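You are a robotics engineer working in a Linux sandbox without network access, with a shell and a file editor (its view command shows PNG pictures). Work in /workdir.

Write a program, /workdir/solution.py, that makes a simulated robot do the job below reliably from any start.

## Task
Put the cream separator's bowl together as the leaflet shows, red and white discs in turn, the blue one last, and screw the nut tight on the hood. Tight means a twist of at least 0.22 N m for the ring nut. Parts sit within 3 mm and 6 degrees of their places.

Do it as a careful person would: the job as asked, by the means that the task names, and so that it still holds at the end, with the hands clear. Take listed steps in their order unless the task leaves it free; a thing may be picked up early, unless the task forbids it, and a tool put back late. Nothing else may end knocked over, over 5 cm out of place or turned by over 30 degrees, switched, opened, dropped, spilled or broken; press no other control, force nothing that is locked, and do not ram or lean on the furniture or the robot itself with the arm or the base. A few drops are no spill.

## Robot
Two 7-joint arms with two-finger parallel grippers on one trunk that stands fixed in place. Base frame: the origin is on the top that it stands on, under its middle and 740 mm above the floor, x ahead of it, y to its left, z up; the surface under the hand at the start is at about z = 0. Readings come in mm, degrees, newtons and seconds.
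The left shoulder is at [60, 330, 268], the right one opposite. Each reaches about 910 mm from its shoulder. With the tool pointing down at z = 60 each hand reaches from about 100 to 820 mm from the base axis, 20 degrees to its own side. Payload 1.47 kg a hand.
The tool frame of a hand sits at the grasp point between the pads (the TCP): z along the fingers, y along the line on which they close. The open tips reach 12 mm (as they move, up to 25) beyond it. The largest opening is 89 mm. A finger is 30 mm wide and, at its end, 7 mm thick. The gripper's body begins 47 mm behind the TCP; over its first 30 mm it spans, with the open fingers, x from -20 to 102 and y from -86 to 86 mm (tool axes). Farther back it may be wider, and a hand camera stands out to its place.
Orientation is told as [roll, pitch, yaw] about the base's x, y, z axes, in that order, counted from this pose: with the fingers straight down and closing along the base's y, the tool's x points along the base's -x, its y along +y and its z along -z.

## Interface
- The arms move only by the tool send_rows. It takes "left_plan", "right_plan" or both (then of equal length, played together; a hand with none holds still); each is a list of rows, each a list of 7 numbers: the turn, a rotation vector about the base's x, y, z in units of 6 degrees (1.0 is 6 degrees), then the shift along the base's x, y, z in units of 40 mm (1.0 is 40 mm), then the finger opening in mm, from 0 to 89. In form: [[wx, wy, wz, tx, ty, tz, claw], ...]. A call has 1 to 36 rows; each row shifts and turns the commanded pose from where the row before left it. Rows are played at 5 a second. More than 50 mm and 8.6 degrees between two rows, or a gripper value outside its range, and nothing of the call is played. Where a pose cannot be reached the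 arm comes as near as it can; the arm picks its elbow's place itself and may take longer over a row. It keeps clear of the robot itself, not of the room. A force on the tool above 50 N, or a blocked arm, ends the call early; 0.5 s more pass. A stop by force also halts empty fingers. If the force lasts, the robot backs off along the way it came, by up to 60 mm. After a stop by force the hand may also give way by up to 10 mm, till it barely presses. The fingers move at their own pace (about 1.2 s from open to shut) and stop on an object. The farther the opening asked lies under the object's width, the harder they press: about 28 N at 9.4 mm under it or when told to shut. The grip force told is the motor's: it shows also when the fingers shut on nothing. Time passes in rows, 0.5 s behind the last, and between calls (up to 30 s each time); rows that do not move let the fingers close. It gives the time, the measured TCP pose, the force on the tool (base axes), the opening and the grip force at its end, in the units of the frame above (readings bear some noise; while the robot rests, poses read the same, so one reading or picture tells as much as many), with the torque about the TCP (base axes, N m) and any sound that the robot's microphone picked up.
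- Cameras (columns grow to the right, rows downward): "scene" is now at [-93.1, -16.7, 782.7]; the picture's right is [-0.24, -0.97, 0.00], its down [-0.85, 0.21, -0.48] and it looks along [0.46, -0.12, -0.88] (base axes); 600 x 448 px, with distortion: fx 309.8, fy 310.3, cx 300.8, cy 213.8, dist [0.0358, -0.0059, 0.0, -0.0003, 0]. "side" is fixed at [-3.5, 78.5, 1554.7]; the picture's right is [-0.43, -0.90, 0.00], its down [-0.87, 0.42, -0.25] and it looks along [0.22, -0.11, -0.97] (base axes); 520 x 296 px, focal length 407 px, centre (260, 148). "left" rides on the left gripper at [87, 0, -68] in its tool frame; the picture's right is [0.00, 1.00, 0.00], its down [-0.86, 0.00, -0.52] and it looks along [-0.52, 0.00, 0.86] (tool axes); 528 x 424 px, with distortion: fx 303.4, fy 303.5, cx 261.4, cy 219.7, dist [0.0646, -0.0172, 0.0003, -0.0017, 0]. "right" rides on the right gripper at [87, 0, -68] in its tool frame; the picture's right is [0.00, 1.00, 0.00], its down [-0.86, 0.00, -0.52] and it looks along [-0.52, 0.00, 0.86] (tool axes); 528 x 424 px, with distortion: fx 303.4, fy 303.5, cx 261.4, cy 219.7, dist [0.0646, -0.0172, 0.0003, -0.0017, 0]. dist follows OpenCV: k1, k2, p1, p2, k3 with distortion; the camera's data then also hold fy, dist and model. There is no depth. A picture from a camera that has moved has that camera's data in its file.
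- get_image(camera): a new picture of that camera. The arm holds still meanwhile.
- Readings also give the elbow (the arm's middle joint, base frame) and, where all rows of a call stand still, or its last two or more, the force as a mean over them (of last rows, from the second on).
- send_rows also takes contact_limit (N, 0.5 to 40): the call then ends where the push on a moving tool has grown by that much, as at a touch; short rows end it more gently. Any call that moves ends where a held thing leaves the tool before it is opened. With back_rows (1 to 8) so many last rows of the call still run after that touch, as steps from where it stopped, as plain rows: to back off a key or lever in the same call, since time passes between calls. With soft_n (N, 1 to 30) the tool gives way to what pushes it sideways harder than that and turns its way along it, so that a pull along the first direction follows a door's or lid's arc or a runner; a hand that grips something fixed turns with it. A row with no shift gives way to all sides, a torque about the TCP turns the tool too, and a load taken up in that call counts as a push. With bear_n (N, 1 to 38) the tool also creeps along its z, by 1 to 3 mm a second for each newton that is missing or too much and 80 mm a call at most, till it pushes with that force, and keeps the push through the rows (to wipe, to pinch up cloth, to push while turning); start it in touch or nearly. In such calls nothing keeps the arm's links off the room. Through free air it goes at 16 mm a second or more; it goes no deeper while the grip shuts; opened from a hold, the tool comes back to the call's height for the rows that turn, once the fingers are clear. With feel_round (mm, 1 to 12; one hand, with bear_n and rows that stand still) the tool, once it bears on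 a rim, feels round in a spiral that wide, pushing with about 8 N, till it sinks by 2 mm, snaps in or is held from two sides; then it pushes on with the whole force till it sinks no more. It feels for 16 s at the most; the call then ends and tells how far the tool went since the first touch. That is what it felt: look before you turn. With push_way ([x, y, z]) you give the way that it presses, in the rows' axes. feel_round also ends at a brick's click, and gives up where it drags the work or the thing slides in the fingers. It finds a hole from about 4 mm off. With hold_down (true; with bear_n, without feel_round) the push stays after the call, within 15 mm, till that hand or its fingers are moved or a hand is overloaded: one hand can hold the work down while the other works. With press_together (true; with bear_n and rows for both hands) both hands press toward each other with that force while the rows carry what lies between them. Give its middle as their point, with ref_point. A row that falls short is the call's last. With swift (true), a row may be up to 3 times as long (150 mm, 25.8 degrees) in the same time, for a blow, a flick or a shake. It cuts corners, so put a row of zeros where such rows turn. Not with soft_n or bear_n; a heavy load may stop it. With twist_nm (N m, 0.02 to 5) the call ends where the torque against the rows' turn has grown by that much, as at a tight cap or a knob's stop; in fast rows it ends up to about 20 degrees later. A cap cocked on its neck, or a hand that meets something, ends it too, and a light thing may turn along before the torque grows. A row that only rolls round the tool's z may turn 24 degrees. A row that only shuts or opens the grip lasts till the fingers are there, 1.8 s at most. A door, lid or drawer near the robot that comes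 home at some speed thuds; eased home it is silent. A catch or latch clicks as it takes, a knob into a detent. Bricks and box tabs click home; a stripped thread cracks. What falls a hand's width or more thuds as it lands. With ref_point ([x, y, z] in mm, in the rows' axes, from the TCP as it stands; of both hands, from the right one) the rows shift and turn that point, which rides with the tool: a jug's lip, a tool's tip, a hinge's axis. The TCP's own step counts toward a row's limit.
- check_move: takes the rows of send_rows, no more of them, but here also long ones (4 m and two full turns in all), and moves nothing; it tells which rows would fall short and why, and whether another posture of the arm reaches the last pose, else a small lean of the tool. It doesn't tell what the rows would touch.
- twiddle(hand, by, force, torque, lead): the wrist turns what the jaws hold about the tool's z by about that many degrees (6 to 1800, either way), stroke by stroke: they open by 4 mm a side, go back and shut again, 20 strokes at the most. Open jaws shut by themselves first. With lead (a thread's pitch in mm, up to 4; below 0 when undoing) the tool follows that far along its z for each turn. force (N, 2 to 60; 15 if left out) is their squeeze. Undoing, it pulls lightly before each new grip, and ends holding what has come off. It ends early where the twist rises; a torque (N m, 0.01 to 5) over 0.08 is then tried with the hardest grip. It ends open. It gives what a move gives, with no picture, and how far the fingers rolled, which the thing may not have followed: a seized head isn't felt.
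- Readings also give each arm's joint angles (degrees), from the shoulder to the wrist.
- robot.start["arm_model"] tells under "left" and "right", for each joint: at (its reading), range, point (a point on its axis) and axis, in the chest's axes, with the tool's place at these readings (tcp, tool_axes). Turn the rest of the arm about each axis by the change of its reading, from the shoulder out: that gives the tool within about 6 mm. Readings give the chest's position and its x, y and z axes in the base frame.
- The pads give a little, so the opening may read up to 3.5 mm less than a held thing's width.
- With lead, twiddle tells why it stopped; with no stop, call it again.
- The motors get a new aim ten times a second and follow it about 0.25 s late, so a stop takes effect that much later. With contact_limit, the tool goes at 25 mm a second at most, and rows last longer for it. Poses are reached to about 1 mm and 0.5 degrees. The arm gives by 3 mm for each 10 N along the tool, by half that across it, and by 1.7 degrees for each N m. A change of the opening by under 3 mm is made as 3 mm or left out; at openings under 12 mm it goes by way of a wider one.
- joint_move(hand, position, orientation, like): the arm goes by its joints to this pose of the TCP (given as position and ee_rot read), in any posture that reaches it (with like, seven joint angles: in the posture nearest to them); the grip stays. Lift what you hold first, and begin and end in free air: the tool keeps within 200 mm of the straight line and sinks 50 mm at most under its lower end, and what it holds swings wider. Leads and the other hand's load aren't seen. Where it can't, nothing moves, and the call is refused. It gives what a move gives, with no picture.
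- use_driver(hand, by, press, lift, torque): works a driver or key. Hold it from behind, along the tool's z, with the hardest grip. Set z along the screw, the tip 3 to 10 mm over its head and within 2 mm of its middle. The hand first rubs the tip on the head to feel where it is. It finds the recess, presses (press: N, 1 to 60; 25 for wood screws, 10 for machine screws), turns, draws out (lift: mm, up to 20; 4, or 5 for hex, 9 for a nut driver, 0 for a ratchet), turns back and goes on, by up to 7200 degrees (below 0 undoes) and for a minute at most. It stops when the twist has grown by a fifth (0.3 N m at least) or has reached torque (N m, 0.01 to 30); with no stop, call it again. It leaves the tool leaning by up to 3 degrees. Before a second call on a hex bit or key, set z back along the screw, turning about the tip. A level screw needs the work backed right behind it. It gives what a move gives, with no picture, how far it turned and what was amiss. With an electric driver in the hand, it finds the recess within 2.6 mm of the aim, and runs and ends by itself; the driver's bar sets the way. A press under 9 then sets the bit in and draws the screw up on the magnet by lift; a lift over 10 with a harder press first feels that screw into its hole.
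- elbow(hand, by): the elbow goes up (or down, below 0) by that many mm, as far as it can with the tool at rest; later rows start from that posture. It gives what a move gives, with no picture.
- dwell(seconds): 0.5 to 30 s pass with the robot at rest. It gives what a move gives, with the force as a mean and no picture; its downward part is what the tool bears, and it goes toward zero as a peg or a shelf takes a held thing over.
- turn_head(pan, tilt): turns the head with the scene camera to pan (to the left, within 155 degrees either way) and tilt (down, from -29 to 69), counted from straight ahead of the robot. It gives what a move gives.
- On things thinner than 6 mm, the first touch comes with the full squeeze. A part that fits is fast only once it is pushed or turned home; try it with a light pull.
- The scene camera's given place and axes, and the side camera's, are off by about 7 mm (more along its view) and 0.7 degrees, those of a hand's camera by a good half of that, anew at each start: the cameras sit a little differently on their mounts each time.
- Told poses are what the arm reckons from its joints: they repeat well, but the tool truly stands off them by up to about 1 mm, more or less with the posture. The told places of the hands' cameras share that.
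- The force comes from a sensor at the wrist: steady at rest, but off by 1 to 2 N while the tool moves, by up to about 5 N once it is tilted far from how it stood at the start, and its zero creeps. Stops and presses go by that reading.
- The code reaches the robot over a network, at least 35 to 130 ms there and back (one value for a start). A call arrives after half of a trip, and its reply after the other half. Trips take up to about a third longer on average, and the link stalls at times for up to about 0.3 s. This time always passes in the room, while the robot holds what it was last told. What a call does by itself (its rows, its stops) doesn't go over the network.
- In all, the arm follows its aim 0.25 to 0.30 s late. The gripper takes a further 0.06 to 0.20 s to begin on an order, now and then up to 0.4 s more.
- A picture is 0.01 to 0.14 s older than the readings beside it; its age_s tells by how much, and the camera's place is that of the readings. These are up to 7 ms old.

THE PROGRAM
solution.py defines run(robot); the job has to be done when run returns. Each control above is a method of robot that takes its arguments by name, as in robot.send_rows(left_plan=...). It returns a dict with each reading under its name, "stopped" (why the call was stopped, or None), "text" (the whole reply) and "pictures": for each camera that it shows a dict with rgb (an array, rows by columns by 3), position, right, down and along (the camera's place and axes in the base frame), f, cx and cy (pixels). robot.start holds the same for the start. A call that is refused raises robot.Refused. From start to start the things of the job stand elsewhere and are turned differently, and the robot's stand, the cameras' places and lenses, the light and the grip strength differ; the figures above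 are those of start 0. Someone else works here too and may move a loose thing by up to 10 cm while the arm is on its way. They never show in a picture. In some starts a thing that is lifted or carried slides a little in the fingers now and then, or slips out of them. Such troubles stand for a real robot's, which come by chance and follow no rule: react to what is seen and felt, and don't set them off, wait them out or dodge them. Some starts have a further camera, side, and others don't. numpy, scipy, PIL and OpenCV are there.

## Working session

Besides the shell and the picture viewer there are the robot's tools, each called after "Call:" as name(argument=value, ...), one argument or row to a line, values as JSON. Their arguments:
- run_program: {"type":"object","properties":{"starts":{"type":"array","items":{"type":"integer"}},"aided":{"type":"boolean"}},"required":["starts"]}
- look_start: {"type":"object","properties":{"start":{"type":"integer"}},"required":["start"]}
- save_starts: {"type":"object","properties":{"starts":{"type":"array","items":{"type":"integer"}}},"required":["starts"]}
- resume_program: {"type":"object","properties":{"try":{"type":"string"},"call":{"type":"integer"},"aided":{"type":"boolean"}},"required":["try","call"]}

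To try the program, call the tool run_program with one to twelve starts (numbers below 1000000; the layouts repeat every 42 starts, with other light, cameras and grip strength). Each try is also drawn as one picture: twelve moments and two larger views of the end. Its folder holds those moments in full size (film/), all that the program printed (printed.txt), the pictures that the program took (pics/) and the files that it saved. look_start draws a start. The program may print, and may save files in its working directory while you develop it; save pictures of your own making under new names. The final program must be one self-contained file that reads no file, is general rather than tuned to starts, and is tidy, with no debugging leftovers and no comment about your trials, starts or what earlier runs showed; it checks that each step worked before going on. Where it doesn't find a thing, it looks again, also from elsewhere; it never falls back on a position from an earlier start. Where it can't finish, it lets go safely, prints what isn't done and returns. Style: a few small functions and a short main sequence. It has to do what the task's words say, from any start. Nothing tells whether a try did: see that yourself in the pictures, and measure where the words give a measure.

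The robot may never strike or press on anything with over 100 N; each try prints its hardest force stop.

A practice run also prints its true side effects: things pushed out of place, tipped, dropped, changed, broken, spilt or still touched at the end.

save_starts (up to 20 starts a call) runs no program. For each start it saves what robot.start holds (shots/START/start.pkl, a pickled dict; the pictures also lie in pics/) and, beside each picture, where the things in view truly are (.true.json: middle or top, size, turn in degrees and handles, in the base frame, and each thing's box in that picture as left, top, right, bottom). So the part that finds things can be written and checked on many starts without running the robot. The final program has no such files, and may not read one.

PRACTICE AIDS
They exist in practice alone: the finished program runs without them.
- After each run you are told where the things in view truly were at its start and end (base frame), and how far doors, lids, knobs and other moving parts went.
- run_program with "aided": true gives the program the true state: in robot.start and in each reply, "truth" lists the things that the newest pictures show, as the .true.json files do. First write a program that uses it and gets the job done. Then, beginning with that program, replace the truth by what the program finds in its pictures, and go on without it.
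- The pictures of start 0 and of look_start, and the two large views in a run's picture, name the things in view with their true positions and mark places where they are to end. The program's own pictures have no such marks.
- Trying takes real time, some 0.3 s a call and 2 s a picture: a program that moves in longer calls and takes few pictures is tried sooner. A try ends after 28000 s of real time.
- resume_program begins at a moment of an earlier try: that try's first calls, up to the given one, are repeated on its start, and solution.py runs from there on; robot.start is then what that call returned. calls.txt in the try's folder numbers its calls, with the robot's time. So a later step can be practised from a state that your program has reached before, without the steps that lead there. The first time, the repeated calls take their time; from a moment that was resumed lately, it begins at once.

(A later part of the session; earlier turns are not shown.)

```bash
cd /workdir/dev && cat src/b_see.py; cat mk.sh
```

```text
# ---------------------------------------------------------------- seeing

def colour_masks(rgb):
    """Sorts the pixels by their colour against the table's, which takes out light and cast."""
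    r, g, b = np.log(cv2.GaussianBlur(rgb, (0, 0), 0.8) + 8).transpose(2, 0, 1)
    tone = np.stack([(r + g + b) / 3, r - g, g - b])
    brown = (abs(tone[0] - 4.4) < 0.6) & (abs(tone[1] - 0.24) < 0.13) & (abs(tone[2] - 0.17) < 0.13)
    light, red, yellow = tone - np.median(tone[:, brown | ~brown.any()], axis=1)[:, None, None]
    return {"table": (abs(red) < 0.1) & (abs(yellow) < 0.1) & (light < 0.35),
            "wall": (red > 0.2) & (yellow > 0.35),
            "white": (light > 0.25) & (red < 0.05) & (abs(yellow + 0.1) < 0.2),
            "black": (light < -0.25) & (red + yellow < -0.15) & (red > -0.4),
            "green": (red < -0.22) & (yellow > red + 0.12) & (light < 0.3),
            "red": (red > 0.2) & (yellow < 0.2),
            "blue": (red < -0.25) & (yellow < -0.3),
            "brass": (yellow > 0.25) & (yellow > red)}


class View:
    """A picture with its camera: the eye's place and the axes right, down, along as columns."""

    def __init__(self, pic, tool=None, opening=None):
        self.pic, self.tool, self.opening = pic, tool, opening
        self.eye, self.axes = np.array(pic["position"]), np.array([pic["right"], pic["down"], pic["along"]]).T
        rgb = np.float32(pic["rgb"])
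        self.masks = colour_masks(rgb)
        lab = cv2.cvtColor(rgb / 255, cv2.COLOR_RGB2Lab)
        self.lab = cv2.GaussianBlur(lab, (0, 0), 0.7) * np.float32([1, 2, 2])
        down, right = np.gradient(self.lab, axis=(0, 1))
        grain = ((down - 1j * right) ** 2).sum(-1)
        self.grain = gaussian_filter(grain / (abs(grain) + 6), 1.5)     # the edges' directions, squared

    def mount(self, error):
        """Places a hand's camera by the tool's frame and the shift and turn that its mount is off by."""
        place, axes = self.tool
        self.eye = place + axes @ (CAMERA + error[:3])
        self.axes = axes @ turn(error[3:]) @ [[0, -0.8559, -0.5172], [1, 0, 0], [0, -0.5172, 0.8559]]

    def project(self, points):
        pic = self.pic
        ray = (points - self.eye) @ self.axes
        flat = ray[..., :2] / np.maximum(ray[..., 2:], 1)
        k1, k2, p1, p2, k3 = pic.get("dist", np.zeros(5))
        r2 = np.minimum((flat ** 2).sum(-1, keepdims=True), 3)
        gain = 1 + r2 * (k1 + r2 * (k2 + r2 * k3)) + 2 * np.clip(flat, -2, 2) @ [[p2], [p1]]
        return (flat * gain + r2 * [p2, p1]) * [pic["f"], pic.get("fy", pic["f"])] + [pic["cx"], pic["cy"]]

    def sample(self, image, points):
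        """The image's value at each point; zero outside of it."""
        image = np.pad(image, 1)
        u, v = np.moveaxis(self.project(points) + 1.5, -1, 0).astype(int)
        return image[v.clip(0, image.shape[0] - 1), u.clip(0, image.shape[1] - 1)]

    def shows(self, colour, points):
        return self.sample(self.masks[colour], points)

    def direction(self, points, tangents):
        return unit(self.project(points + 0.1 * tangents) - self.project(points))

    def unhidden(self, points):
        """Whether each point is in sight past the fingers."""
        if not self.tool:
            return np.ones(len(points), bool)
        place, axes = self.tool
        ray = (points - self.eye) @ axes
        x, y, _ = (CAMERA + ray * (FINGER_TIP - CAMERA[2]) / np.maximum(ray[:, 2:], FINGER_TIP - CAMERA[2])).T
        return (x > 18) | (abs(y) < self.opening / 2 - 2)

    def edges(self, points, tangents, reach):
        """Seeks the edge across each outline point: its pixel, the normal, whether there is one."""
        start, normal = self.project(points), self.direction(points, tangents) @ [[0, -1], [1, 0]]
        steps = np.arange(-reach - 1, reach + 1.01, 0.25)
        line = np.float32(start[:, None] + steps[:, None] * normal[:, None])
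        tones = cv2.remap(self.lab, line, None, cv2.INTER_CUBIC, borderValue=[np.nan] * 3)
        slope = np.nan_to_num(length(tones[:, 4:] - tones[:, :-4]))
        before, here, after, steps = slope[:, :-2], slope[:, 1:-1], slope[:, 2:], steps[3:-3]
        peaks = ((here >= before) & (here > after) & (here > 2.5)) * here * np.exp(-(steps / reach) ** 2)
        shift = steps + 0.125 * (before - after) / np.minimum(before - 2 * here + after, -1e-6)
        best = np.arange(len(start)), peaks.argmax(1)
        return start + shift[best][:, None] * normal, normal, peaks[best] > 0


def outline(kind, eye):
    """Points and tangents of the outline that a part shows to an eye, both in the part's frame."""
    profile = np.array(kind.profile, float)
    sides = np.diff(profile, axis=0)
    radii, heights = profile[:profile[:, 1].argmax() + 1].T
    if eye[2] < 0:
        profile[-1, 1] = profile[-3, 1]
    points, tangents = [], []
    for i, (r, z) in enumerate(profile):
        out = heading(np.arange(0, 360, 120 / r))
        rim = r * out + z * UP
        facing = [((eye - rim) * (dz * out - dr * UP)).sum(1) > 0 for dr, dz in sides[max(i - 1, 0):i + 1]]
        edge = (facing[0] != facing[-1]) | (len(facing) == 1)
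        points.append(rim[edge])
        tangents.append(np.cross(UP, out)[edge])
    for (r, z), (dr, dz) in zip(profile, sides):
        grazing = (r + dr * (eye[2] - z) / dz) / (length(eye[:2]) + 1e-6) if dz > 0 else 1
        if abs(grazing) < 1:
            for out in heading(bearing(eye) + np.degrees(np.arccos(grazing)) * np.array([-1, 1])):
                along = np.arange(1, np.hypot(dr, dz), 2)[:, None] * unit(dr * out + dz * UP)
                points.append(r * out + z * UP + along)
                tangents.append(unit(along))
    points, tangents = np.concatenate(points), np.concatenate(tangents)
    sight = points[:, None] + np.arange(3, 150, 3)[:, None] * unit(eye - points)[:, None]
    off_axis, outer = length(sight[..., :2]), np.interp(sight[..., 2], heights, radii, left=0, right=0)
    inner = profile[-1, 0] + (outer - radii[-1]) * (eye[2] < 0)
    hidden = (off_axis > inner) & (off_axis < outer - 0.3)
    return points[~hidden.any(1)], tangents[~hidden.any(1)]


def fit(kind, views, pose, spread, reaches=(6, 4, 2, 2)):
    """Fits a part's outline to the views' edges.

    pose(x, view) gives the part's foot and axes for the unknowns x, which are expected within
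    spread of zero. Returns x, the share of the outline that lies on an edge, and its length.
    """
    x, prior = np.zeros(len(spread)), np.diag(4 / np.square(spread))

    def misses(x):
        poses = [pose(x, view) for view in views]
        return np.concatenate([((view.project(foot + points @ axes.T) - pixel) * normal).sum(1)[found]
                               for view, (foot, axes), (points, pixel, normal, found) in zip(views, poses, seen)])

    zoom = max(1, 350 / length(views[0].eye - pose(x, views[0])[0]))
    for reach in zoom * np.array(reaches):
        seen = []
        for view in views:
            foot, axes = pose(x, view)
            points, tangents = outline(kind, (view.eye - foot) @ axes)
            keep = view.unhidden(foot + points @ axes.T)
            if keep.sum() <= 0.3 * len(keep):
                return x, 0, 1
            seen.append((points[keep], *view.edges(foot + points[keep] @ axes.T, tangents[keep] @ axes.T, reach)))
        for _ in range(3):
            miss = misses(x)
            slopes = np.array([misses(x + step) - miss for step in 0.01 * np.eye(len(x))]) / 0.01
            weighted = slopes / (1 + (3 * miss / reach) ** 2)
            x = x - np.linalg.solve(weighted @ slopes.T + prior, weighted @ miss + prior @ x)
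    count = sum(len(points) for points, *_ in seen)
    return x, (abs(misses(x)) < max(1, 0.7 * zoom)).sum() / count, count


def find_wall(view):
    """The wall behind the table's far edge, as its normal and distance."""
    lines = grid(np.arange(-75, 76, 1.5), np.arange(350, 1200, 8))
    normal = heading(lines[:, :1])
    points = lines[:, 1, None, None] * normal + np.arange(-900, 900, 20)[:, None] * np.cross(UP, normal)
    votes = (view.shows("table", points - 20 * normal) & view.shows("wall", points + 20 * normal)).sum(1)
    return tuple(lines[votes >= 0.95 * votes.max()].mean(0)) if votes.max() >= 10 else None


def find_leaflet(view, wall):
    """The leaflet that stands before the wall, as the middle of its foot and its heading."""
    border = np.r_[grid(np.linspace(-1, 1, 14), [-1, 1]), grid([-1, 1], np.linspace(-1, 1, 10))]
    tries = grid(wall[1] - np.arange(150, 380, 8), np.arange(-700, 700, 8), wall[0] + np.arange(-21, 22, 3))
    feet = tries[:, :1] * heading(wall[0]) + tries[:, 1:2] * heading(wall[0] + 90)
    rise, across = 0.49 * heading(tries[:, 2:]) + 0.872 * UP, heading(tries[:, 2:] + 90)

    def white(margin):
        return view.shows("white", feet[:, None] + (210 + margin) * border[:, :1] * across
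                          + (152 + (152 + margin) * border[:, 1:]) * rise)

    votes = (white(-8) & ~white(8)).mean(1)
    return (feet[votes.argmax()], tries[votes.argmax(), 2]) if votes.max() > 0.5 else None


def likely_places(view, kind, places):
    """The few places where the picture has a patch of the part's colour and size."""
    inside, around = circles(Part(kind, 0), kind.patch[:2]).reshape(-1, 3), circle(*kind.patch[2])
    places = places[view.shows(kind.colour, places[:, None] + inside[:16:3]).sum(1) > 1]
    score = (view.shows(kind.colour, places[:, None] + inside).mean(1)
             - 1.5 * view.shows(kind.colour, places[:, None] + around).mean(1))
    for _ in range(10):
        if not len(score) or score.max() < 0.3:
            break
        apart = length(places - places[score.argmax()])
        yield places[(apart < 20) & (score >= 0.85 * score.max())].mean(0)
        score[apart < 40] = 0


def match(views, part, shifts):
    """Tries the part at these shifts; returns it where the pictures' edges run most like its outline."""
    axes, scores = leaning(part.tilt, part.lean), 0
    for view in views:
        points, tangents = (a[::3] @ axes.T for a in outline(part.kind, (view.eye - part.place) @ axes))
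        way = view.direction(part.place + points, tangents) @ [1, -1j]
        scores += (view.sample(view.grain, part.place + shifts[:, None] + points) * way ** 2).real.mean(1)
    return part._replace(place=part.place + shifts[scores.argmax()], evidence=scores.max())


def best(parts):
    return max(parts, key=lambda part: part.evidence, default=None)


def toppled(view, standing, tilt):
    """The part, lying at that tilt, that matches the picture best where it seemed to stand."""
    sight, tries = middle(standing) - view.eye, []
    for lean in range(0, 360, 12) if tilt < 180 else [0]:
        part = lying(standing.kind, np.zeros(3), tilt, lean)
        shift = view.eye + sight * (middle(part) - view.eye)[2] / sight[2] - middle(part)
        tries.append(match([view], part._replace(place=part.place + shift), square(part.kind.profile[0][0], 4)))
    return best(tries)


def colouring(views, part):
    """The share of the part that shows in its colour."""
    patch = part.kind.patch[:2] if part.tilt < 60 else [(0.7 * r, z) for r, z in part.kind.profile[:2]]
    return np.mean([view.shows(part.kind.colour, circles(part, patch)) for view in views])


def measure(views, guess, spread):
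    """The part as it is near the guess; its evidence is above zero if the pictures bear it out.

    spread tells how far off the guess may be: in x and y and, if given, in z and in two tilts.
    """
    def pose(x, _=None):
        x = np.r_[x, 0, 0, 0, 0]
        return guess.place + x[:3], axes @ turn(x[3:6])

    kind, axes = guess.kind, leaning(guess.tilt, guess.lean)
    x, share, size = fit(kind, views, pose, spread)
    place, axes = pose(x)
    tilt = np.degrees(np.arccos(axes[2, 2].clip(-1, 1)))
    part = Part(kind, place, tilt if 5 < tilt < 172 else 180 * round(tilt / 180), bearing(axes[:, 2]))
    return part._replace(evidence=(share - 0.6) * np.sqrt(size) if share and colouring(views, part) > 0.3 else -np.inf)


def refind(view, guess):
    """The part near the guess; unless it stands on the table, its height and tilt are measured too."""
    return measure([view], match([view], guess, square(15, 3)), LOOSE if guess.place[2] else LOOSE[:2])


def on_table(view, part):
    """Whether there is table around the part, and around the nut no wood, which looks much like brass."""
    spot = middle(part) * [1, 1, 0]
    if part.kind is NUT and view.shows("brass", spot + circle(37, 12)).any():
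        return False
    return view.shows("table", spot + circle(part.kind.patch[2][0] + 20, 0)).mean() > 0.4


def candidates(view, kinds, places):
    """What the picture may show. The first kind is also tried fallen over, where it doesn't plainly stand."""
    for guess in (Part(kind, place) for kind in kinds for place in likely_places(view, kind, places)):
        if on_table(view, guess):
            standing = refind(view, guess)
            tilts = guess.kind.tilts if guess.kind is kinds[0] and standing.evidence < 3 else ()
            fallen = [measure([view], toppled(view, guess, tilt), LOOSE) for tilt in tilts]
            yield from (part for part in [standing, *fallen] if on_table(view, part))


def sort_out(view, found, built):
    """The loose parts among those found; of two that claim the same pixels the better one counts."""
    def shape(part):
        return cv2.convexHull(np.float32(view.project(circles(part, part.kind.profile).reshape(-1, 3))))

    parts = []
    for part in sorted((p._replace(evidence=p.evidence - bool(p.place[2])) for p in found), key=lambda p: -p.evidence):
        if part.evidence > 0 and all(cv2.intersectConvexConvex(shape(part), shape(other))[0]
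                                     < 0.5 * cv2.contourArea(shape(part)) for other in built + parts):
            parts.append(part._replace(evidence=part.evidence * min(1, 450 / length(part.place - view.eye))))
    return parts


#!/bin/bash
cd /workdir/dev
cat src/a_head.py src/b_see.py src/c_room.py src/d_job.py > sol.py
if [ "$1" = final ]; then grep -v "^ *print('" sol.py > ../solution.py; else cat sol.py $@ shim.py > ../solution.py; fi
python3 -m py_compile ../solution.py && wc -l sol.py
```

```bash
cd /workdir && sed -n 1,5p runs/031_start431/log.txt | cut -c1-250; grep -n -E "^\[(34[5-9]|35[0-9]|36[0-6])\]" runs/031_start431/log.txt | cut -c1-420; cat dev/shim.py; cat dev/sm
```

```text
[1] get_ready>find_bounds>head_view p001 
[2] glance>park>follow t4 l [499.5 241.7 359.7] [-0.2  0.  47.7] F [ 0.  -0.2  0. ] w 88.8 J [  12   -6    0  102    0   84 -121] E [ 82 326 565] 
[3] glance>park>follow t6 l [432.  432.9 357. ] [ 0.2  0.1 96.3] F [ 0.  -0.2  0.1] w 88.8 J [ -2 -18 -11 114  -3  84 -96] E [ 19 338 563] 
[4] glance>park>follow t8 l [300.2 546.7 353.3] [ -0.1   0.1 143.9] F [ 0.1  0.  -0.1] w 88.8 J [-18 -32 -17 124  -9  86 -69] E [-50 310 544] 
[5] glance>park>follow t10 l [174.  574.2 350. ] [  -0.1   -0.2 -175.1] F [ 0.1 -0.1  0. ] w 88.8 J [-35 -44 -19 131 -13  91 -44] E [-86 248 514] 
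398:[345] pick>travel>follow t601 l [436.7 261.8 269.5] [ 0.  -0.2 88.4] F [-0.5 -0.1  0.1] w 88.3 J [ -4 -19  13 128   4  70 -85] E [ 16 314 562] 
399:[346] pick>travel>follow t603 l [359.9  10.  230.5] [-0.1  0.1 41.1] F [-0.3  0.   0.2] w 88.3 J [ 15  -7  30 123   4  63 -95] E [ 62 302 564] 
400:[347] pick>travel>follow t605 l [ 179.4 -136.5  200. ] [ 0.1 -0.1  4.5] F [-0.2  0.   0.2] w 88.3 J [ 31   6  46 117  -5  59 -96] E [ 96 264 556] 
401:[348] pick>look_closely>view p077 [('smooth disc', [180.0, -137.0, 13.0], 0, 0.0)]
403:[349] pick>grip>slide t611 l [ 179.  -136.8   90.8] [0.1 0.  4.5] F [-0.1 -0.1  0.3] w 49.6 J [ 34  18  44 124 -18  44 -86] E [148 229 534] 
404:[350] pick>grip>view p078 [('smooth disc', [180.0, -137.0, 13.0], 0, 0.0)]
406:[351] pick>grip>slide t614 l [ 180.2 -136.3   46.4] [-0.3  0.2  4.5] F [ 0.  -0.2  0.4] w 49.6 J [ 36  24  39 125 -25  38 -82] E [167 210 518] 
407:[352] pick>grip>set_fingers t615 l [ 180.3 -136.3   46.5] [-0.3  0.2  4.5] F [-0.2 -0.1  0.7] w 31.2 J [ 36  24  39 125 -25  38 -82] E [167 210 518] 
408:[353] pick>lift>slide t616 l [ 180.2 -136.4   54.4] [0.2 0.  4.5] F [-0.4 -0.2 -0.1] w 31.2 J [ 36  24  40 125 -24  40 -83] E [165 212 521] 
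409:[354] pick>lift>slide t618 l [ 180.5 -137.   212. ] [-0.2  0.3  4.5] F [-0.3 -0.1  0.1] w 31.2 J [ 27   5  49 116  -4  61 -97] E [ 94 267 557] 
410:[355] put_on>travel>follow t620 l [ 190.9 -139.1  241.7] [ 0.1  0.  16.4] F [ 0.  -0.1  0.2] w 31.2 J [ 28   4  48 111  -3  66 -87] E [ 92 269 558] left hand out of reach, approached as far as the arm can: row 2 (row 2: the arm would meet the other arm; short by 5.0 mm and 2.0 degrees)
411:[356] put_on>travel>follow t620 l [ 190.9 -139.2  241.8] [ 0.1  0.1 16.3] F [-0.2  0.1  0.1] w 31.2 J [ 28   4  48 111  -3  66 -87] E [ 92 269 558] left hand out of reach, approached as far as the arm can: row 1 (row 1: the arm would meet the other arm; short by 10.0 mm and 7.0 degrees)
412:[357] put_on>travel>follow t621 l [ 190.9 -139.2  241.8] [ 0.1  0.1 16.3] F [-0.2  0.   0.2] w 31.2 J [ 28   4  48 111  -3  66 -87] E [ 92 269 558] left hand out of reach, approached as far as the arm can: row 1 (row 1: the arm would meet the other arm; short by 8.0 mm and 8.0 degrees)
413:[358] put_on>centre>view p079 [('smooth disc', [190.0, -139.0, 208.0], 0, 195.0)]
415:[359] put_on>lower>slide t622 l [ 190.9 -139.1  241.7] [ 0.1  0.1 16.8] F [-0.2 -0.1  0.1] w 31.2 J [ 28   4  48 111  -3  66 -86] E [ 92 269 558] left hand out of reach, approached as far as the arm can: row 1 (row 1: the arm would meet the other arm; short by 7.0 mm and 8.0 degrees)
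416:[360] put_on>lower>slide t623 l [ 196.7 -139.7  235.5] [ 0.1  0.1 22.4] F [-0.4 -0.2 -0.1] w 31.2 J [ 28   5  48 111  -4  65 -81] E [ 97 267 557] left hand out of reach, approached as far as the arm can: row 1 (row 1: the arm would meet the other arm; short by 4.0 mm and 2.0 degrees)
417:[361] put_on>lower>slide t624 l [ 196.7 -139.7  235.6] [ 0.1  0.  22.3] F [-0.4 -0.2  0.1] w 31.2 J [ 28   5  48 111  -4  65 -81] E [ 97 267 557] left hand out of reach, approached as far as the arm can: row 1 (row 1: the arm would meet the other arm; short by 7.0 mm and 8.0 degrees)
418:[362] put_on>lower>slide t624 l [ 196.6 -139.7  235.6] [ 0.1  0.  22.3] F [-0.3 -0.1  0. ] w 31.2 J [ 28   5  48 111  -4  65 -81] E [ 97 267 557] left hand out of reach, approached as far as the arm can: row 1 (row 1: the arm would meet the other arm; short by 11.0 mm and 8.0 degrees)
419:[363] put_on>lower>slide t625 l [ 196.7 -139.7  235.6] [ 0.1  0.  22.3] F [-0.5 -0.3  0. ] w 31.2 J [ 28   5  48 111  -4  65 -81] E [ 97 267 557] left hand out of reach, approached as far as the arm can: row 1 (row 1: the arm would meet the other arm; short by 7.0 mm and 8.0 degrees)
420:[364] put_on>lower>slide t626 l [ 196.6 -139.7  235.6] [ 0.1  0.  22.3] F [-0.3 -0.1  0. ] w 31.2 J [ 28   5  48 111  -4  65 -81] E [ 97 267 557] left hand out of reach, approached as far as the arm can: row 1 (row 1: the arm would meet the other arm; short by 11.0 mm and 8.0 degrees)
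421:[365] put_on>lower>slide t627 l [ 196.7 -139.7  235.6] [ 0.1  0.  22.3] F [-0.4 -0.3  0. ] w 31.2 J [ 28   5  48 111  -4  65 -81] E [ 97 267 557] left hand out of reach, approached as far as the arm can: row 1 (row 1: the arm would meet the other arm; short by 7.0 mm and 8.0 degrees)
422:[366] put_on>lower>slide t628 l [ 196.6 -139.7  235.6] [ 0.1  0.  22.3] F [-0.4 -0.3  0. ] w 31.2 J [ 28   5  48 111  -4  65 -81] E [ 97 267 557] left hand out of reach, approached as far as the arm can: row 1 (row 1: the arm would meet the other arm; short by 11.0 mm and 8.0 degrees)


# ================================================================ development shim
import pickle as _pk, sys as _sys, traceback as _tb
np.set_printoptions(precision=1, suppress=True, linewidth=220)
_log = open("log.txt", "w", buffering=1); _print = print
def print(*a, **k):
    _print(*a, file=_log, **k)
    if _sys._getframe(1).f_code.co_name == "run": _print(*a)
class _Spy:
    def __init__(s, robot):
        s._r = robot; s.start = robot.start; s.Refused = robot.Refused; s.last = robot.start; s.n = 0; s.calls = 0; s.truth = robot.start.get('truth', [])
    def __getattr__(s, name):
        f = getattr(s._r, name)
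        def call(**k):
            r = f(**k); s.calls += 1
            who = [fr.name for fr in _tb.extract_stack()[-6:-1] if fr.name not in ('send', 'run', '<module>', '<listcomp>', '<genexpr>', '_run')][-3:]
            tag = f"[{s.calls}] {'>'.join(who)}"
            if name == 'get_image':
                s.n += 1; s.truth = r.get('truth', [])
                _pk.dump(dict(pictures=r['pictures'], truth=s.truth, who=who, state={a: b for a, b in s.last.items() if a not in ('truth', 'pictures')}), open(f'p{s.n:03d}_{k["camera"]}.pkl', 'wb'))
                near = ''
                if k['camera'] in ('left', 'right'):
                    p = np.array(s.last[k['camera'] + '_position'])
                    near = [(t['name'], t['centre'], t['tilt'], t['foot_top_z'][0]) for t in s.truth if np.hypot(*(p[:2] - t['centre'][:2])) < 60][-2:]
                print(tag, f'p{s.n:03d}', near)
            elif name == 'check_move':
                if 'every row is in reach' not in r['text']: print(tag, 'CHECK', r['text'][:300].replace('\n', ' | '))
            else:
                s.last = r
                h = k.get('hand') or ('left' if 'left_plan' in k else 'right')
                extra = [l for l in r['text'].split('\n') if not l.startswith(('left_', 'right_', 'time_s', 'chest', 'head pan')) and 'joints allow' not in l and l.strip()]
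                print(tag, f"t{r['time_s']:.0f}", h[0], np.array(r[h + '_position']), np.array(r[h + '_ee_rot']), 'F', np.array(r[h + '_ft_force']), 'w', r[h + '_grip_width'], 'J', np.array(r[h + '_joint angles']).round().astype(int), 'E', np.array(r[h + '_elbow']).round().astype(int), ' | '.join(extra).replace('the force on the tool changed by as much as was asked', 'CONTACT').split('; the commanded pose')[0][:400])
            return r
        return call
def dump(table):
    print('wall', table.wall, 'leaflet', table.leaflet)
    for p in table.parts: print('  ', show(p))
def show(p):
    return p and f'{p.kind.name} {p.place}' + (f' tilt {p.tilt:.0f} lean {p.lean:.0f}' if p.tilt else '') + f' ev {p.evidence:.1f}'
_run = run
def run(robot):
    _run(_Spy(robot))
#!/bin/bash
# sm RUN... : short summary of the unusual events
for r in "$@"; do echo "== $r: $(grep -c '^plan' ../runs/$r/log.txt) plans, $(grep -c 'unflip t' ../runs/$r/log.txt) unflips, lowers $(awk '/^in hand/{if(n)printf "%d ",n/2; n=0} /lower>slide/{n++} END{printf "%d",n/2}' ../runs/$r/log.txt), torque $(grep -c 'rose to the torque' ../runs/$r/log.txt)/$(grep -c 'screw_down t' ../runs/$r/log.txt)"
W=500 ./lg $r 'Not done|thud|left the tool|seen None|last look.*(-inf|ev -[1-9])|^rests False|^offer|^set down|reach.*short by|blocked|leant|force on|plan.*(tilt|\[\]$)|grip>slide.*STOP|lift>slide.*STOP|Traceback|turn_over>let_go>view' | sed -E 's/ F \[[^]]*\]//; s/ J \[[^]]*\] E \[[^]]*\]//; s/(left|right) hand out of reach, approached as far as the arm can: //' | grep -v 'grip>slide.* 4[45][.0-9]* .*STOP' | head -${N:-8} | cut -c1-${W:-170}; done
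```

```bash
cd /workdir && sed -n '385,398p;445,475p' runs/031_start431/log.txt | cut -c1-260; grep -n "^cal" runs/031_start431/log.txt; grep -E "park>follow t[0-9]+ r" runs/031_start431/log.txt | tail -5 | cut -c1-200
```

```text
[334] look_around>travel>follow t583 r [ 279.9 -150.4  238.8] [  0.2   0.1 -54. ] F [-0.9  0.3 -0.1] w 88.8 J [ 42 -38  -2 148  -2  70 -85] E [ -43 -427  530] 
[335] look_around>travel>follow t584 r [ 279.5 -150.1  270.4] [  0.1   0.  -80.6] F [-1.   0.3  0. ] w 88.8 J [ 36 -39   3 144   2  75 -62] E [ -58 -412  529] 
[336] on_spindle>look_around>view p075 [('ribbed disc', [280.0, -150.0, 55.0], 0, 42.0), ('smooth disc', [281.0, -150.0, 79.0], 0, 66.0)]
[337] look_around>travel>follow t586 r [ 279.3 -150.4  269.9] [  -0.4    0.  -120.7] F [-1.   0.3  0. ] w 88.8 J [ 26 -40  10 143   7  76 -27] E [ -75 -386  527] 
[338] look_around>travel>follow t588 r [ 279.4 -150.1  270.3] [   0.2    0.1 -160.7] F [-1.   0.4  0. ] w 88.8 J [ 16 -41  18 143  12  77   8] E [ -94 -358  521] 
[339] look_around>travel>follow t590 r [ 279.7 -150.4  270.5] [  0.   -0.3 159.4] F [-0.9  0.1  0.2] w 88.8 J [  5 -44  26 143  18  79  41] E [-110 -323  512] 
[340] on_spindle>look_around>view p076 [('ribbed disc', [280.0, -150.0, 55.0], 0, 42.0), ('smooth disc', [281.0, -150.0, 79.0], 0, 66.0)]
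on spindle white disc [ 280.1 -150.    73.6] ev -inf
plan white disc [ 179.8 -136.6    0. ] ev 3.5 [(22, 'left', 0, 4), (9, 'right', -15, 328), (9, 'right', 15, 328)]
[341] travel>park>follow t593 r [ 233.6 -364.9  308.4] [ -0.3  -0.1 166.8] F [-0.9  0.1 -0.1] w 88.8 J [  1 -63  -6 148  -5  95  10] E [-176 -338  449] 
[342] travel>park>follow t595 r [ 173.9 -575.   350.5] [  0.3  -0.1 175.1] F [-0.9  0.3  0.1] w 88.8 J [  1 -58 -35 129 -30 102 -21] E [-165 -364  460] 
[343] travel>park>follow t597 r [ 174.7 -574.3  350.5] [  0.3  -0.1 175.1] F [-0.9  0.2 -0.1] w 88.8 J [-45 -42 -12 131  -8  90 -50] E [ -59 -226  520] 
[344] pick>travel>follow t599 l [350.  480.1 310.2] [  0.1   0.4 136.9] F [-0.3 -0.2  0.1] w 88.8 J [-24 -30  -3 131  -1  79 -69] E [-33 291 548] 
[345] pick>travel>follow t601 l [436.7 261.8 269.5] [ 0.  -0.2 88.4] F [-0.5 -0.1  0.1] w 88.3 J [ -4 -19  13 128   4  70 -85] E [ 16 314 562] 
[389] put_on>lower>slide t646 l [ 196.6 -139.7  235.6] [ 0.1  0.  22.3] F [-0.5 -0.2 -0.2] w 31.2 J [ 28   5  48 111  -4  65 -81] E [ 97 267 557] left hand out of reach, approached as far as the arm can: row 1 (row 1: the arm would meet the other arm; short by
[390] put_on>lower>slide t647 l [ 196.6 -139.7  235.6] [ 0.1  0.  22.3] F [-0.6 -0.2 -0.1] w 31.2 J [ 28   5  48 111  -4  65 -81] E [ 97 267 557] left hand out of reach, approached as far as the arm can: row 1 (row 1: the arm would meet the other arm; short by
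[391] put_on>lower>slide t648 l [ 196.6 -139.7  235.6] [ 0.1  0.  22.3] F [-0.5 -0.2 -0.1] w 31.2 J [ 28   5  48 111  -4  65 -81] E [ 97 267 557] left hand out of reach, approached as far as the arm can: row 1 (row 1: the arm would meet the other arm; short by
[392] put_on>lower>slide t648 l [ 196.7 -139.7  235.6] [ 0.1  0.  22.3] F [-0.5 -0.1 -0.1] w 31.2 J [ 28   5  48 111  -4  65 -81] E [ 97 267 557] left hand out of reach, approached as far as the arm can: row 1 (row 1: the arm would meet the other arm; short by
[393] put_on>lower>slide t649 l [ 196.6 -139.7  235.6] [ 0.1  0.  22.3] F [-0.5 -0.2 -0.1] w 31.2 J [ 28   5  48 111  -4  65 -81] E [ 97 267 557] left hand out of reach, approached as far as the arm can: row 1 (row 1: the arm would meet the other arm; short by
[394] put_on>lower>slide t650 l [ 196.7 -139.7  235.6] [ 0.1  0.  22.3] F [-0.5 -0.2 -0.1] w 31.2 J [ 28   5  48 111  -4  65 -81] E [ 97 267 557] left hand out of reach, approached as far as the arm can: row 1 (row 1: the arm would meet the other arm; short by
[395] put_on>lower>slide t651 l [ 196.6 -139.7  235.6] [ 0.1  0.  22.3] F [-0.5 -0.3  0.1] w 31.2 J [ 28   5  48 111  -4  65 -81] E [ 97 267 557] left hand out of reach, approached as far as the arm can: row 1 (row 1: the arm would meet the other arm; short by
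[396] put_on>lower>slide t652 l [ 196.7 -139.7  235.6] [ 0.1  0.  22.3] F [-0.5 -0.1  0. ] w 31.2 J [ 28   5  48 111  -4  65 -81] E [ 97 267 557] left hand out of reach, approached as far as the arm can: row 1 (row 1: the arm would meet the other arm; short by
[397] put_on>lift>slide t653 l [ 196.4 -140.1  242.9] [-0.2  0.4 22.8] F [-0.5  0.   0.1] w 31.2 J [ 28   4  48 111  -3  66 -81] E [ 94 269 557] 
[398] put_on>lift>slide t654 l [ 196.5 -140.4  244.7] [-0.2  0.4 22.8] F [-0.5  0.  -0.2] w 31.2 J [ 27   4  48 111  -3  66 -81] E [ 94 269 557] left hand out of reach, approached as far as the arm can: row 1 (row 1: the arm would meet the other arm; short by 
set down [179.5 -49.4  46.5   0.  107.5] 30.900748213274937
[399] set_down>travel>follow t655 l [ 194.6 -133.7  242.2] [ 0.2  0.1 28.2] F [-0.6  0.   0.1] w 31.2 J [ 27   3  47 112  -2  66 -76] E [ 88 272 559] left hand out of reach, approached as far as the arm can: row 2 (row 2: the arm would meet the other arm; shor
[400] set_down>travel>follow t656 l [ 194.7 -133.7  242.1] [ 0.2  0.1 28.2] F [-0.6  0.   0.1] w 31.2 J [ 27   3  47 112  -2  66 -76] E [ 88 272 559] left hand out of reach, approached as far as the arm can: row 1 (row 1: the arm would meet the other arm; shor
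[401] put_on>set_down>slide t657 l [ 194.7 -133.7  242.1] [ 0.2  0.1 28.2] F [-0.6 -0.2  0.1] w 31.2 J [ 27   3  47 112  -2  66 -76] E [ 88 272 559] left hand out of reach, approached as far as the arm can: row 1 (row 1: the arm would meet the other arm; short
[402] let_go>release>set_fingers t658 l [ 194.7 -133.7  242.1] [ 0.2  0.1 28.2] F [-0.6 -0.1  0.2] w 48.0 J [ 27   3  47 112  -2  66 -76] E [ 88 272 559] heard: thud
[403] set_down>let_go>slide t659 l [ 194.7 -133.7  242.1] [ 0.2  0.1 28.2] F [-0.4  0.   0.1] w 48.0 J [ 27   3  47 112  -2  66 -76] E [ 88 272 559] 
[404] set_down>let_go>set_fingers t660 l [ 194.7 -133.7  242.1] [ 0.2  0.1 28.2] F [-0.5  0.   0.2] w 88.8 J [ 27   3  47 112  -2  66 -76] E [ 88 272 559] 
[405] set_down>let_go>view p080 [('smooth disc', [183.0, -124.0, 13.0], 0, 0.0)]
plan white disc [ 182.6 -124.1    0. ] ev 4.5 [(12, 'left', 0, -45), (12, 'right', 0, 319), (9, 'right', -15, 309)]
[406] pick>travel>follow t663 l [ 188.7 -127.9  289.6] [ -0.5   0.1 -11.5] F [-0.3 -0.2  0.4] w 88.8 J [  27   -1   47  108    1   73 -118] E [ 69 283 562] 
[407] pick>travel>follow t665 l [ 182.3 -124.6  199.9] [  0.1  -0.2 -45.1] F [-0.3 -0.1  0.4] w 88.8 J [  28    3   47  120   -2   58 -148] E [ 85 273 559] 
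[408] pick>look_closely>view p081 [('smooth disc', [183.0, -124.0, 13.0], 0, 0.0)]
seen white disc [ 183.4 -123.8    0. ] ev 4.5
[409] pick>grip>slide t671 l [ 183.5 -123.5   90.7] [  0.1   0.  -45. ] F [-0.5  0.   0.4] w 49.6 J [  32   16   43  127  -16   43 -138] E [140 237 539] 
[410] pick>grip>view p082 [('smooth disc', [183.0, -124.0, 13.0], 0, 0.0)]
last look white disc [ 183.1 -124.1    0. ] ev 3.8
[411] pick>grip>slide t673 l [ 183.1 -124.2   46.5] [  0.1   0.  -45. ] F [-0.4 -0.1  0.3] w 49.6 J [  36   22   39  128  -24   37 -133] E [162 216 523] 
[412] pick>grip>set_fingers t675 l [ 183.2 -124.3   46.6] [ -0.1   0.4 -45. ] F [-0.3 -0.2  0.5] w 31.2 J [  35   23   39  127  -23   38 -134] E [163 216 523] 
[413] pick>lift>slide t676 l [ 183.  -124.1   54.2] [ -0.1   0.4 -45. ] F [-0.3  0.1  0.2] w 31.2 J [  35   22   40  127  -22   38 -134] E [160 220 526] 
[414] pick>lift>slide t678 l [ 183.1 -124.2  212.2] [  0.2   0.1 -44.7] F [-0.5  0.3  0.1] w 31.2 J [  26    2   49  118   -2   61 -148] E [ 82 275 560] 
[415] put_on>travel>follow t681 l [ 214.8 -135.4  351.8] [ 0.1  0.2 10.6] F [-0.5  0.2  0.2] w 31.2 J [ 27   4  47  93  -3  84 -96] E [ 92 271 558] 
31:cal [  -0.4   -0.9    1.7    0.2   -0.4   -0.1  279.7 -150.3] 0.9406614785992218
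55:cal [   6.3   -0.5   -2.     0.3    0.1   -0.1  279.7 -150. ] 0.927415399705738
[341] travel>park>follow t593 r [ 233.6 -364.9  308.4] [ -0.3  -0.1 166.8] F [-0.9  0.1 -0.1] w 88.8 J [  1 -63  -6 148  -5  95  10] E [-176 -338  449] 
[342] travel>park>follow t595 r [ 173.9 -575.   350.5] [  0.3  -0.1 175.1] F [-0.9  0.3  0.1] w 88.8 J [  1 -58 -35 129 -30 102 -21] E [-165 -364  460] 
[343] travel>park>follow t597 r [ 174.7 -574.3  350.5] [  0.3  -0.1 175.1] F [-0.9  0.2 -0.1] w 88.8 J [-45 -42 -12 131  -8  90 -50] E [ -59 -226  520] 
[478] travel>park>follow t794 r [ 324.7 -468.2  288. ] [ -0.1 -12.9 160.3] F [-0.9 -0.1  0.2] w 88.8 J [-30 -24   3 129   0  88  -8] E [  -1 -291  557] 
[479] travel>park>follow t796 r [ 174.  -574.2  349.8] [  0.    0.  174.8] F [-1.1  0.6  0.1] w 88.8 J [-35 -44 -19 131 -13  91 -44] E [ -86 -248  514] 
```

```bash
cd /workdir/runs && for r in 02[3-9]_* 03*_*; do grep -H "short by" $r/log.txt 2>/dev/null | grep -v "lower>slide" | sed -E 's/ F \[[^]]*\]//; s/ J \[[^]]*\] E \[[^]]*\]//; s/(left|right) hand out of reach, approached as far as the arm can: //; s/\/log.txt//' | head -6 | cut -c1-260; done; cat ../dev/e1.py
```

```text
027_start26:[291] nudge>travel>follow t491 l [ 251.1 -213.9  211.6] [ -0.3  43.7 144.2] w 0.0 row 7 (row 7: the arm would meet the other arm; short by 17.0 mm and 3.0 degrees) | stops so far: 1, the hardest at 50 N
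027_start26:[295] nudge>let_go>slide t504 l [ 248.6 -214.1  189.8] [  0.1  45.  146.9] w 0.0 row 4 (row 4: the arm would meet the other arm; short by 3.0 mm and 0.0 degrees) | stops so far: 1, the hardest at 50 N
028_start2:[298] pick>travel>follow t525 l [ 213.9 -169.3  201. ] [ -0.2   0.1 117.1] w 88.8 row 7 (row 7: the arm would meet the other arm; short by 5.0 mm and 0.0 degrees)
031_start424:[80] pick>lift>slide t137 l [ 135.  -187.5  138.7] [ 0.2 45.  18.5] w 6.4 row 6 (row 6: the arm would meet the other arm; short by 17.0 mm and 0.0 degrees)
031_start431:[355] put_on>travel>follow t620 l [ 190.9 -139.1  241.7] [ 0.1  0.  16.4] w 31.2 row 2 (row 2: the arm would meet the other arm; short by 5.0 mm and 2.0 degrees)
031_start431:[356] put_on>travel>follow t620 l [ 190.9 -139.2  241.8] [ 0.1  0.1 16.3] w 31.2 row 1 (row 1: the arm would meet the other arm; short by 10.0 mm and 7.0 degrees)
031_start431:[357] put_on>travel>follow t621 l [ 190.9 -139.2  241.8] [ 0.1  0.1 16.3] w 31.2 row 1 (row 1: the arm would meet the other arm; short by 8.0 mm and 8.0 degrees)
031_start431:[398] put_on>lift>slide t654 l [ 196.5 -140.4  244.7] [-0.2  0.4 22.8] w 31.2 row 1 (row 1: the arm would meet the other arm; short by 11.0 mm and 1.0 degrees)
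031_start431:[399] set_down>travel>follow t655 l [ 194.6 -133.7  242.2] [ 0.2  0.1 28.2] w 31.2 row 2 (row 2: the arm would meet the other arm; short by 8.0 mm and 7.0 degrees)
031_start431:[400] set_down>travel>follow t656 l [ 194.7 -133.7  242.1] [ 0.2  0.1 28.2] w 31.2 row 1 (row 1: the arm would meet the other arm; short by 9.0 mm and 8.0 degrees)
031_start434:[241] put_on>travel>follow t441 l [ 47.1 226.5 273. ] [ -0.1 -27.   43.8] w 30.7 row 7 (row 7: the arm would meet the robot's body; short by 16.0 mm and 7.0 degrees)
import re
def sub(f, a, b):
    p=f'src/{f}.py'; s=open(p).read(); assert s.count(a)==1, (f, s.count(a), a[:60]); open(p,'w').write(s.replace(a,b))
def swap(f, start, end, b):
    p=f'src/{f}.py'; s=open(p).read(); i=s.index(start); j=s.index(end, i+1) if end else len(s); open(p,'w').write(s[:i]+b+s[j:])
```

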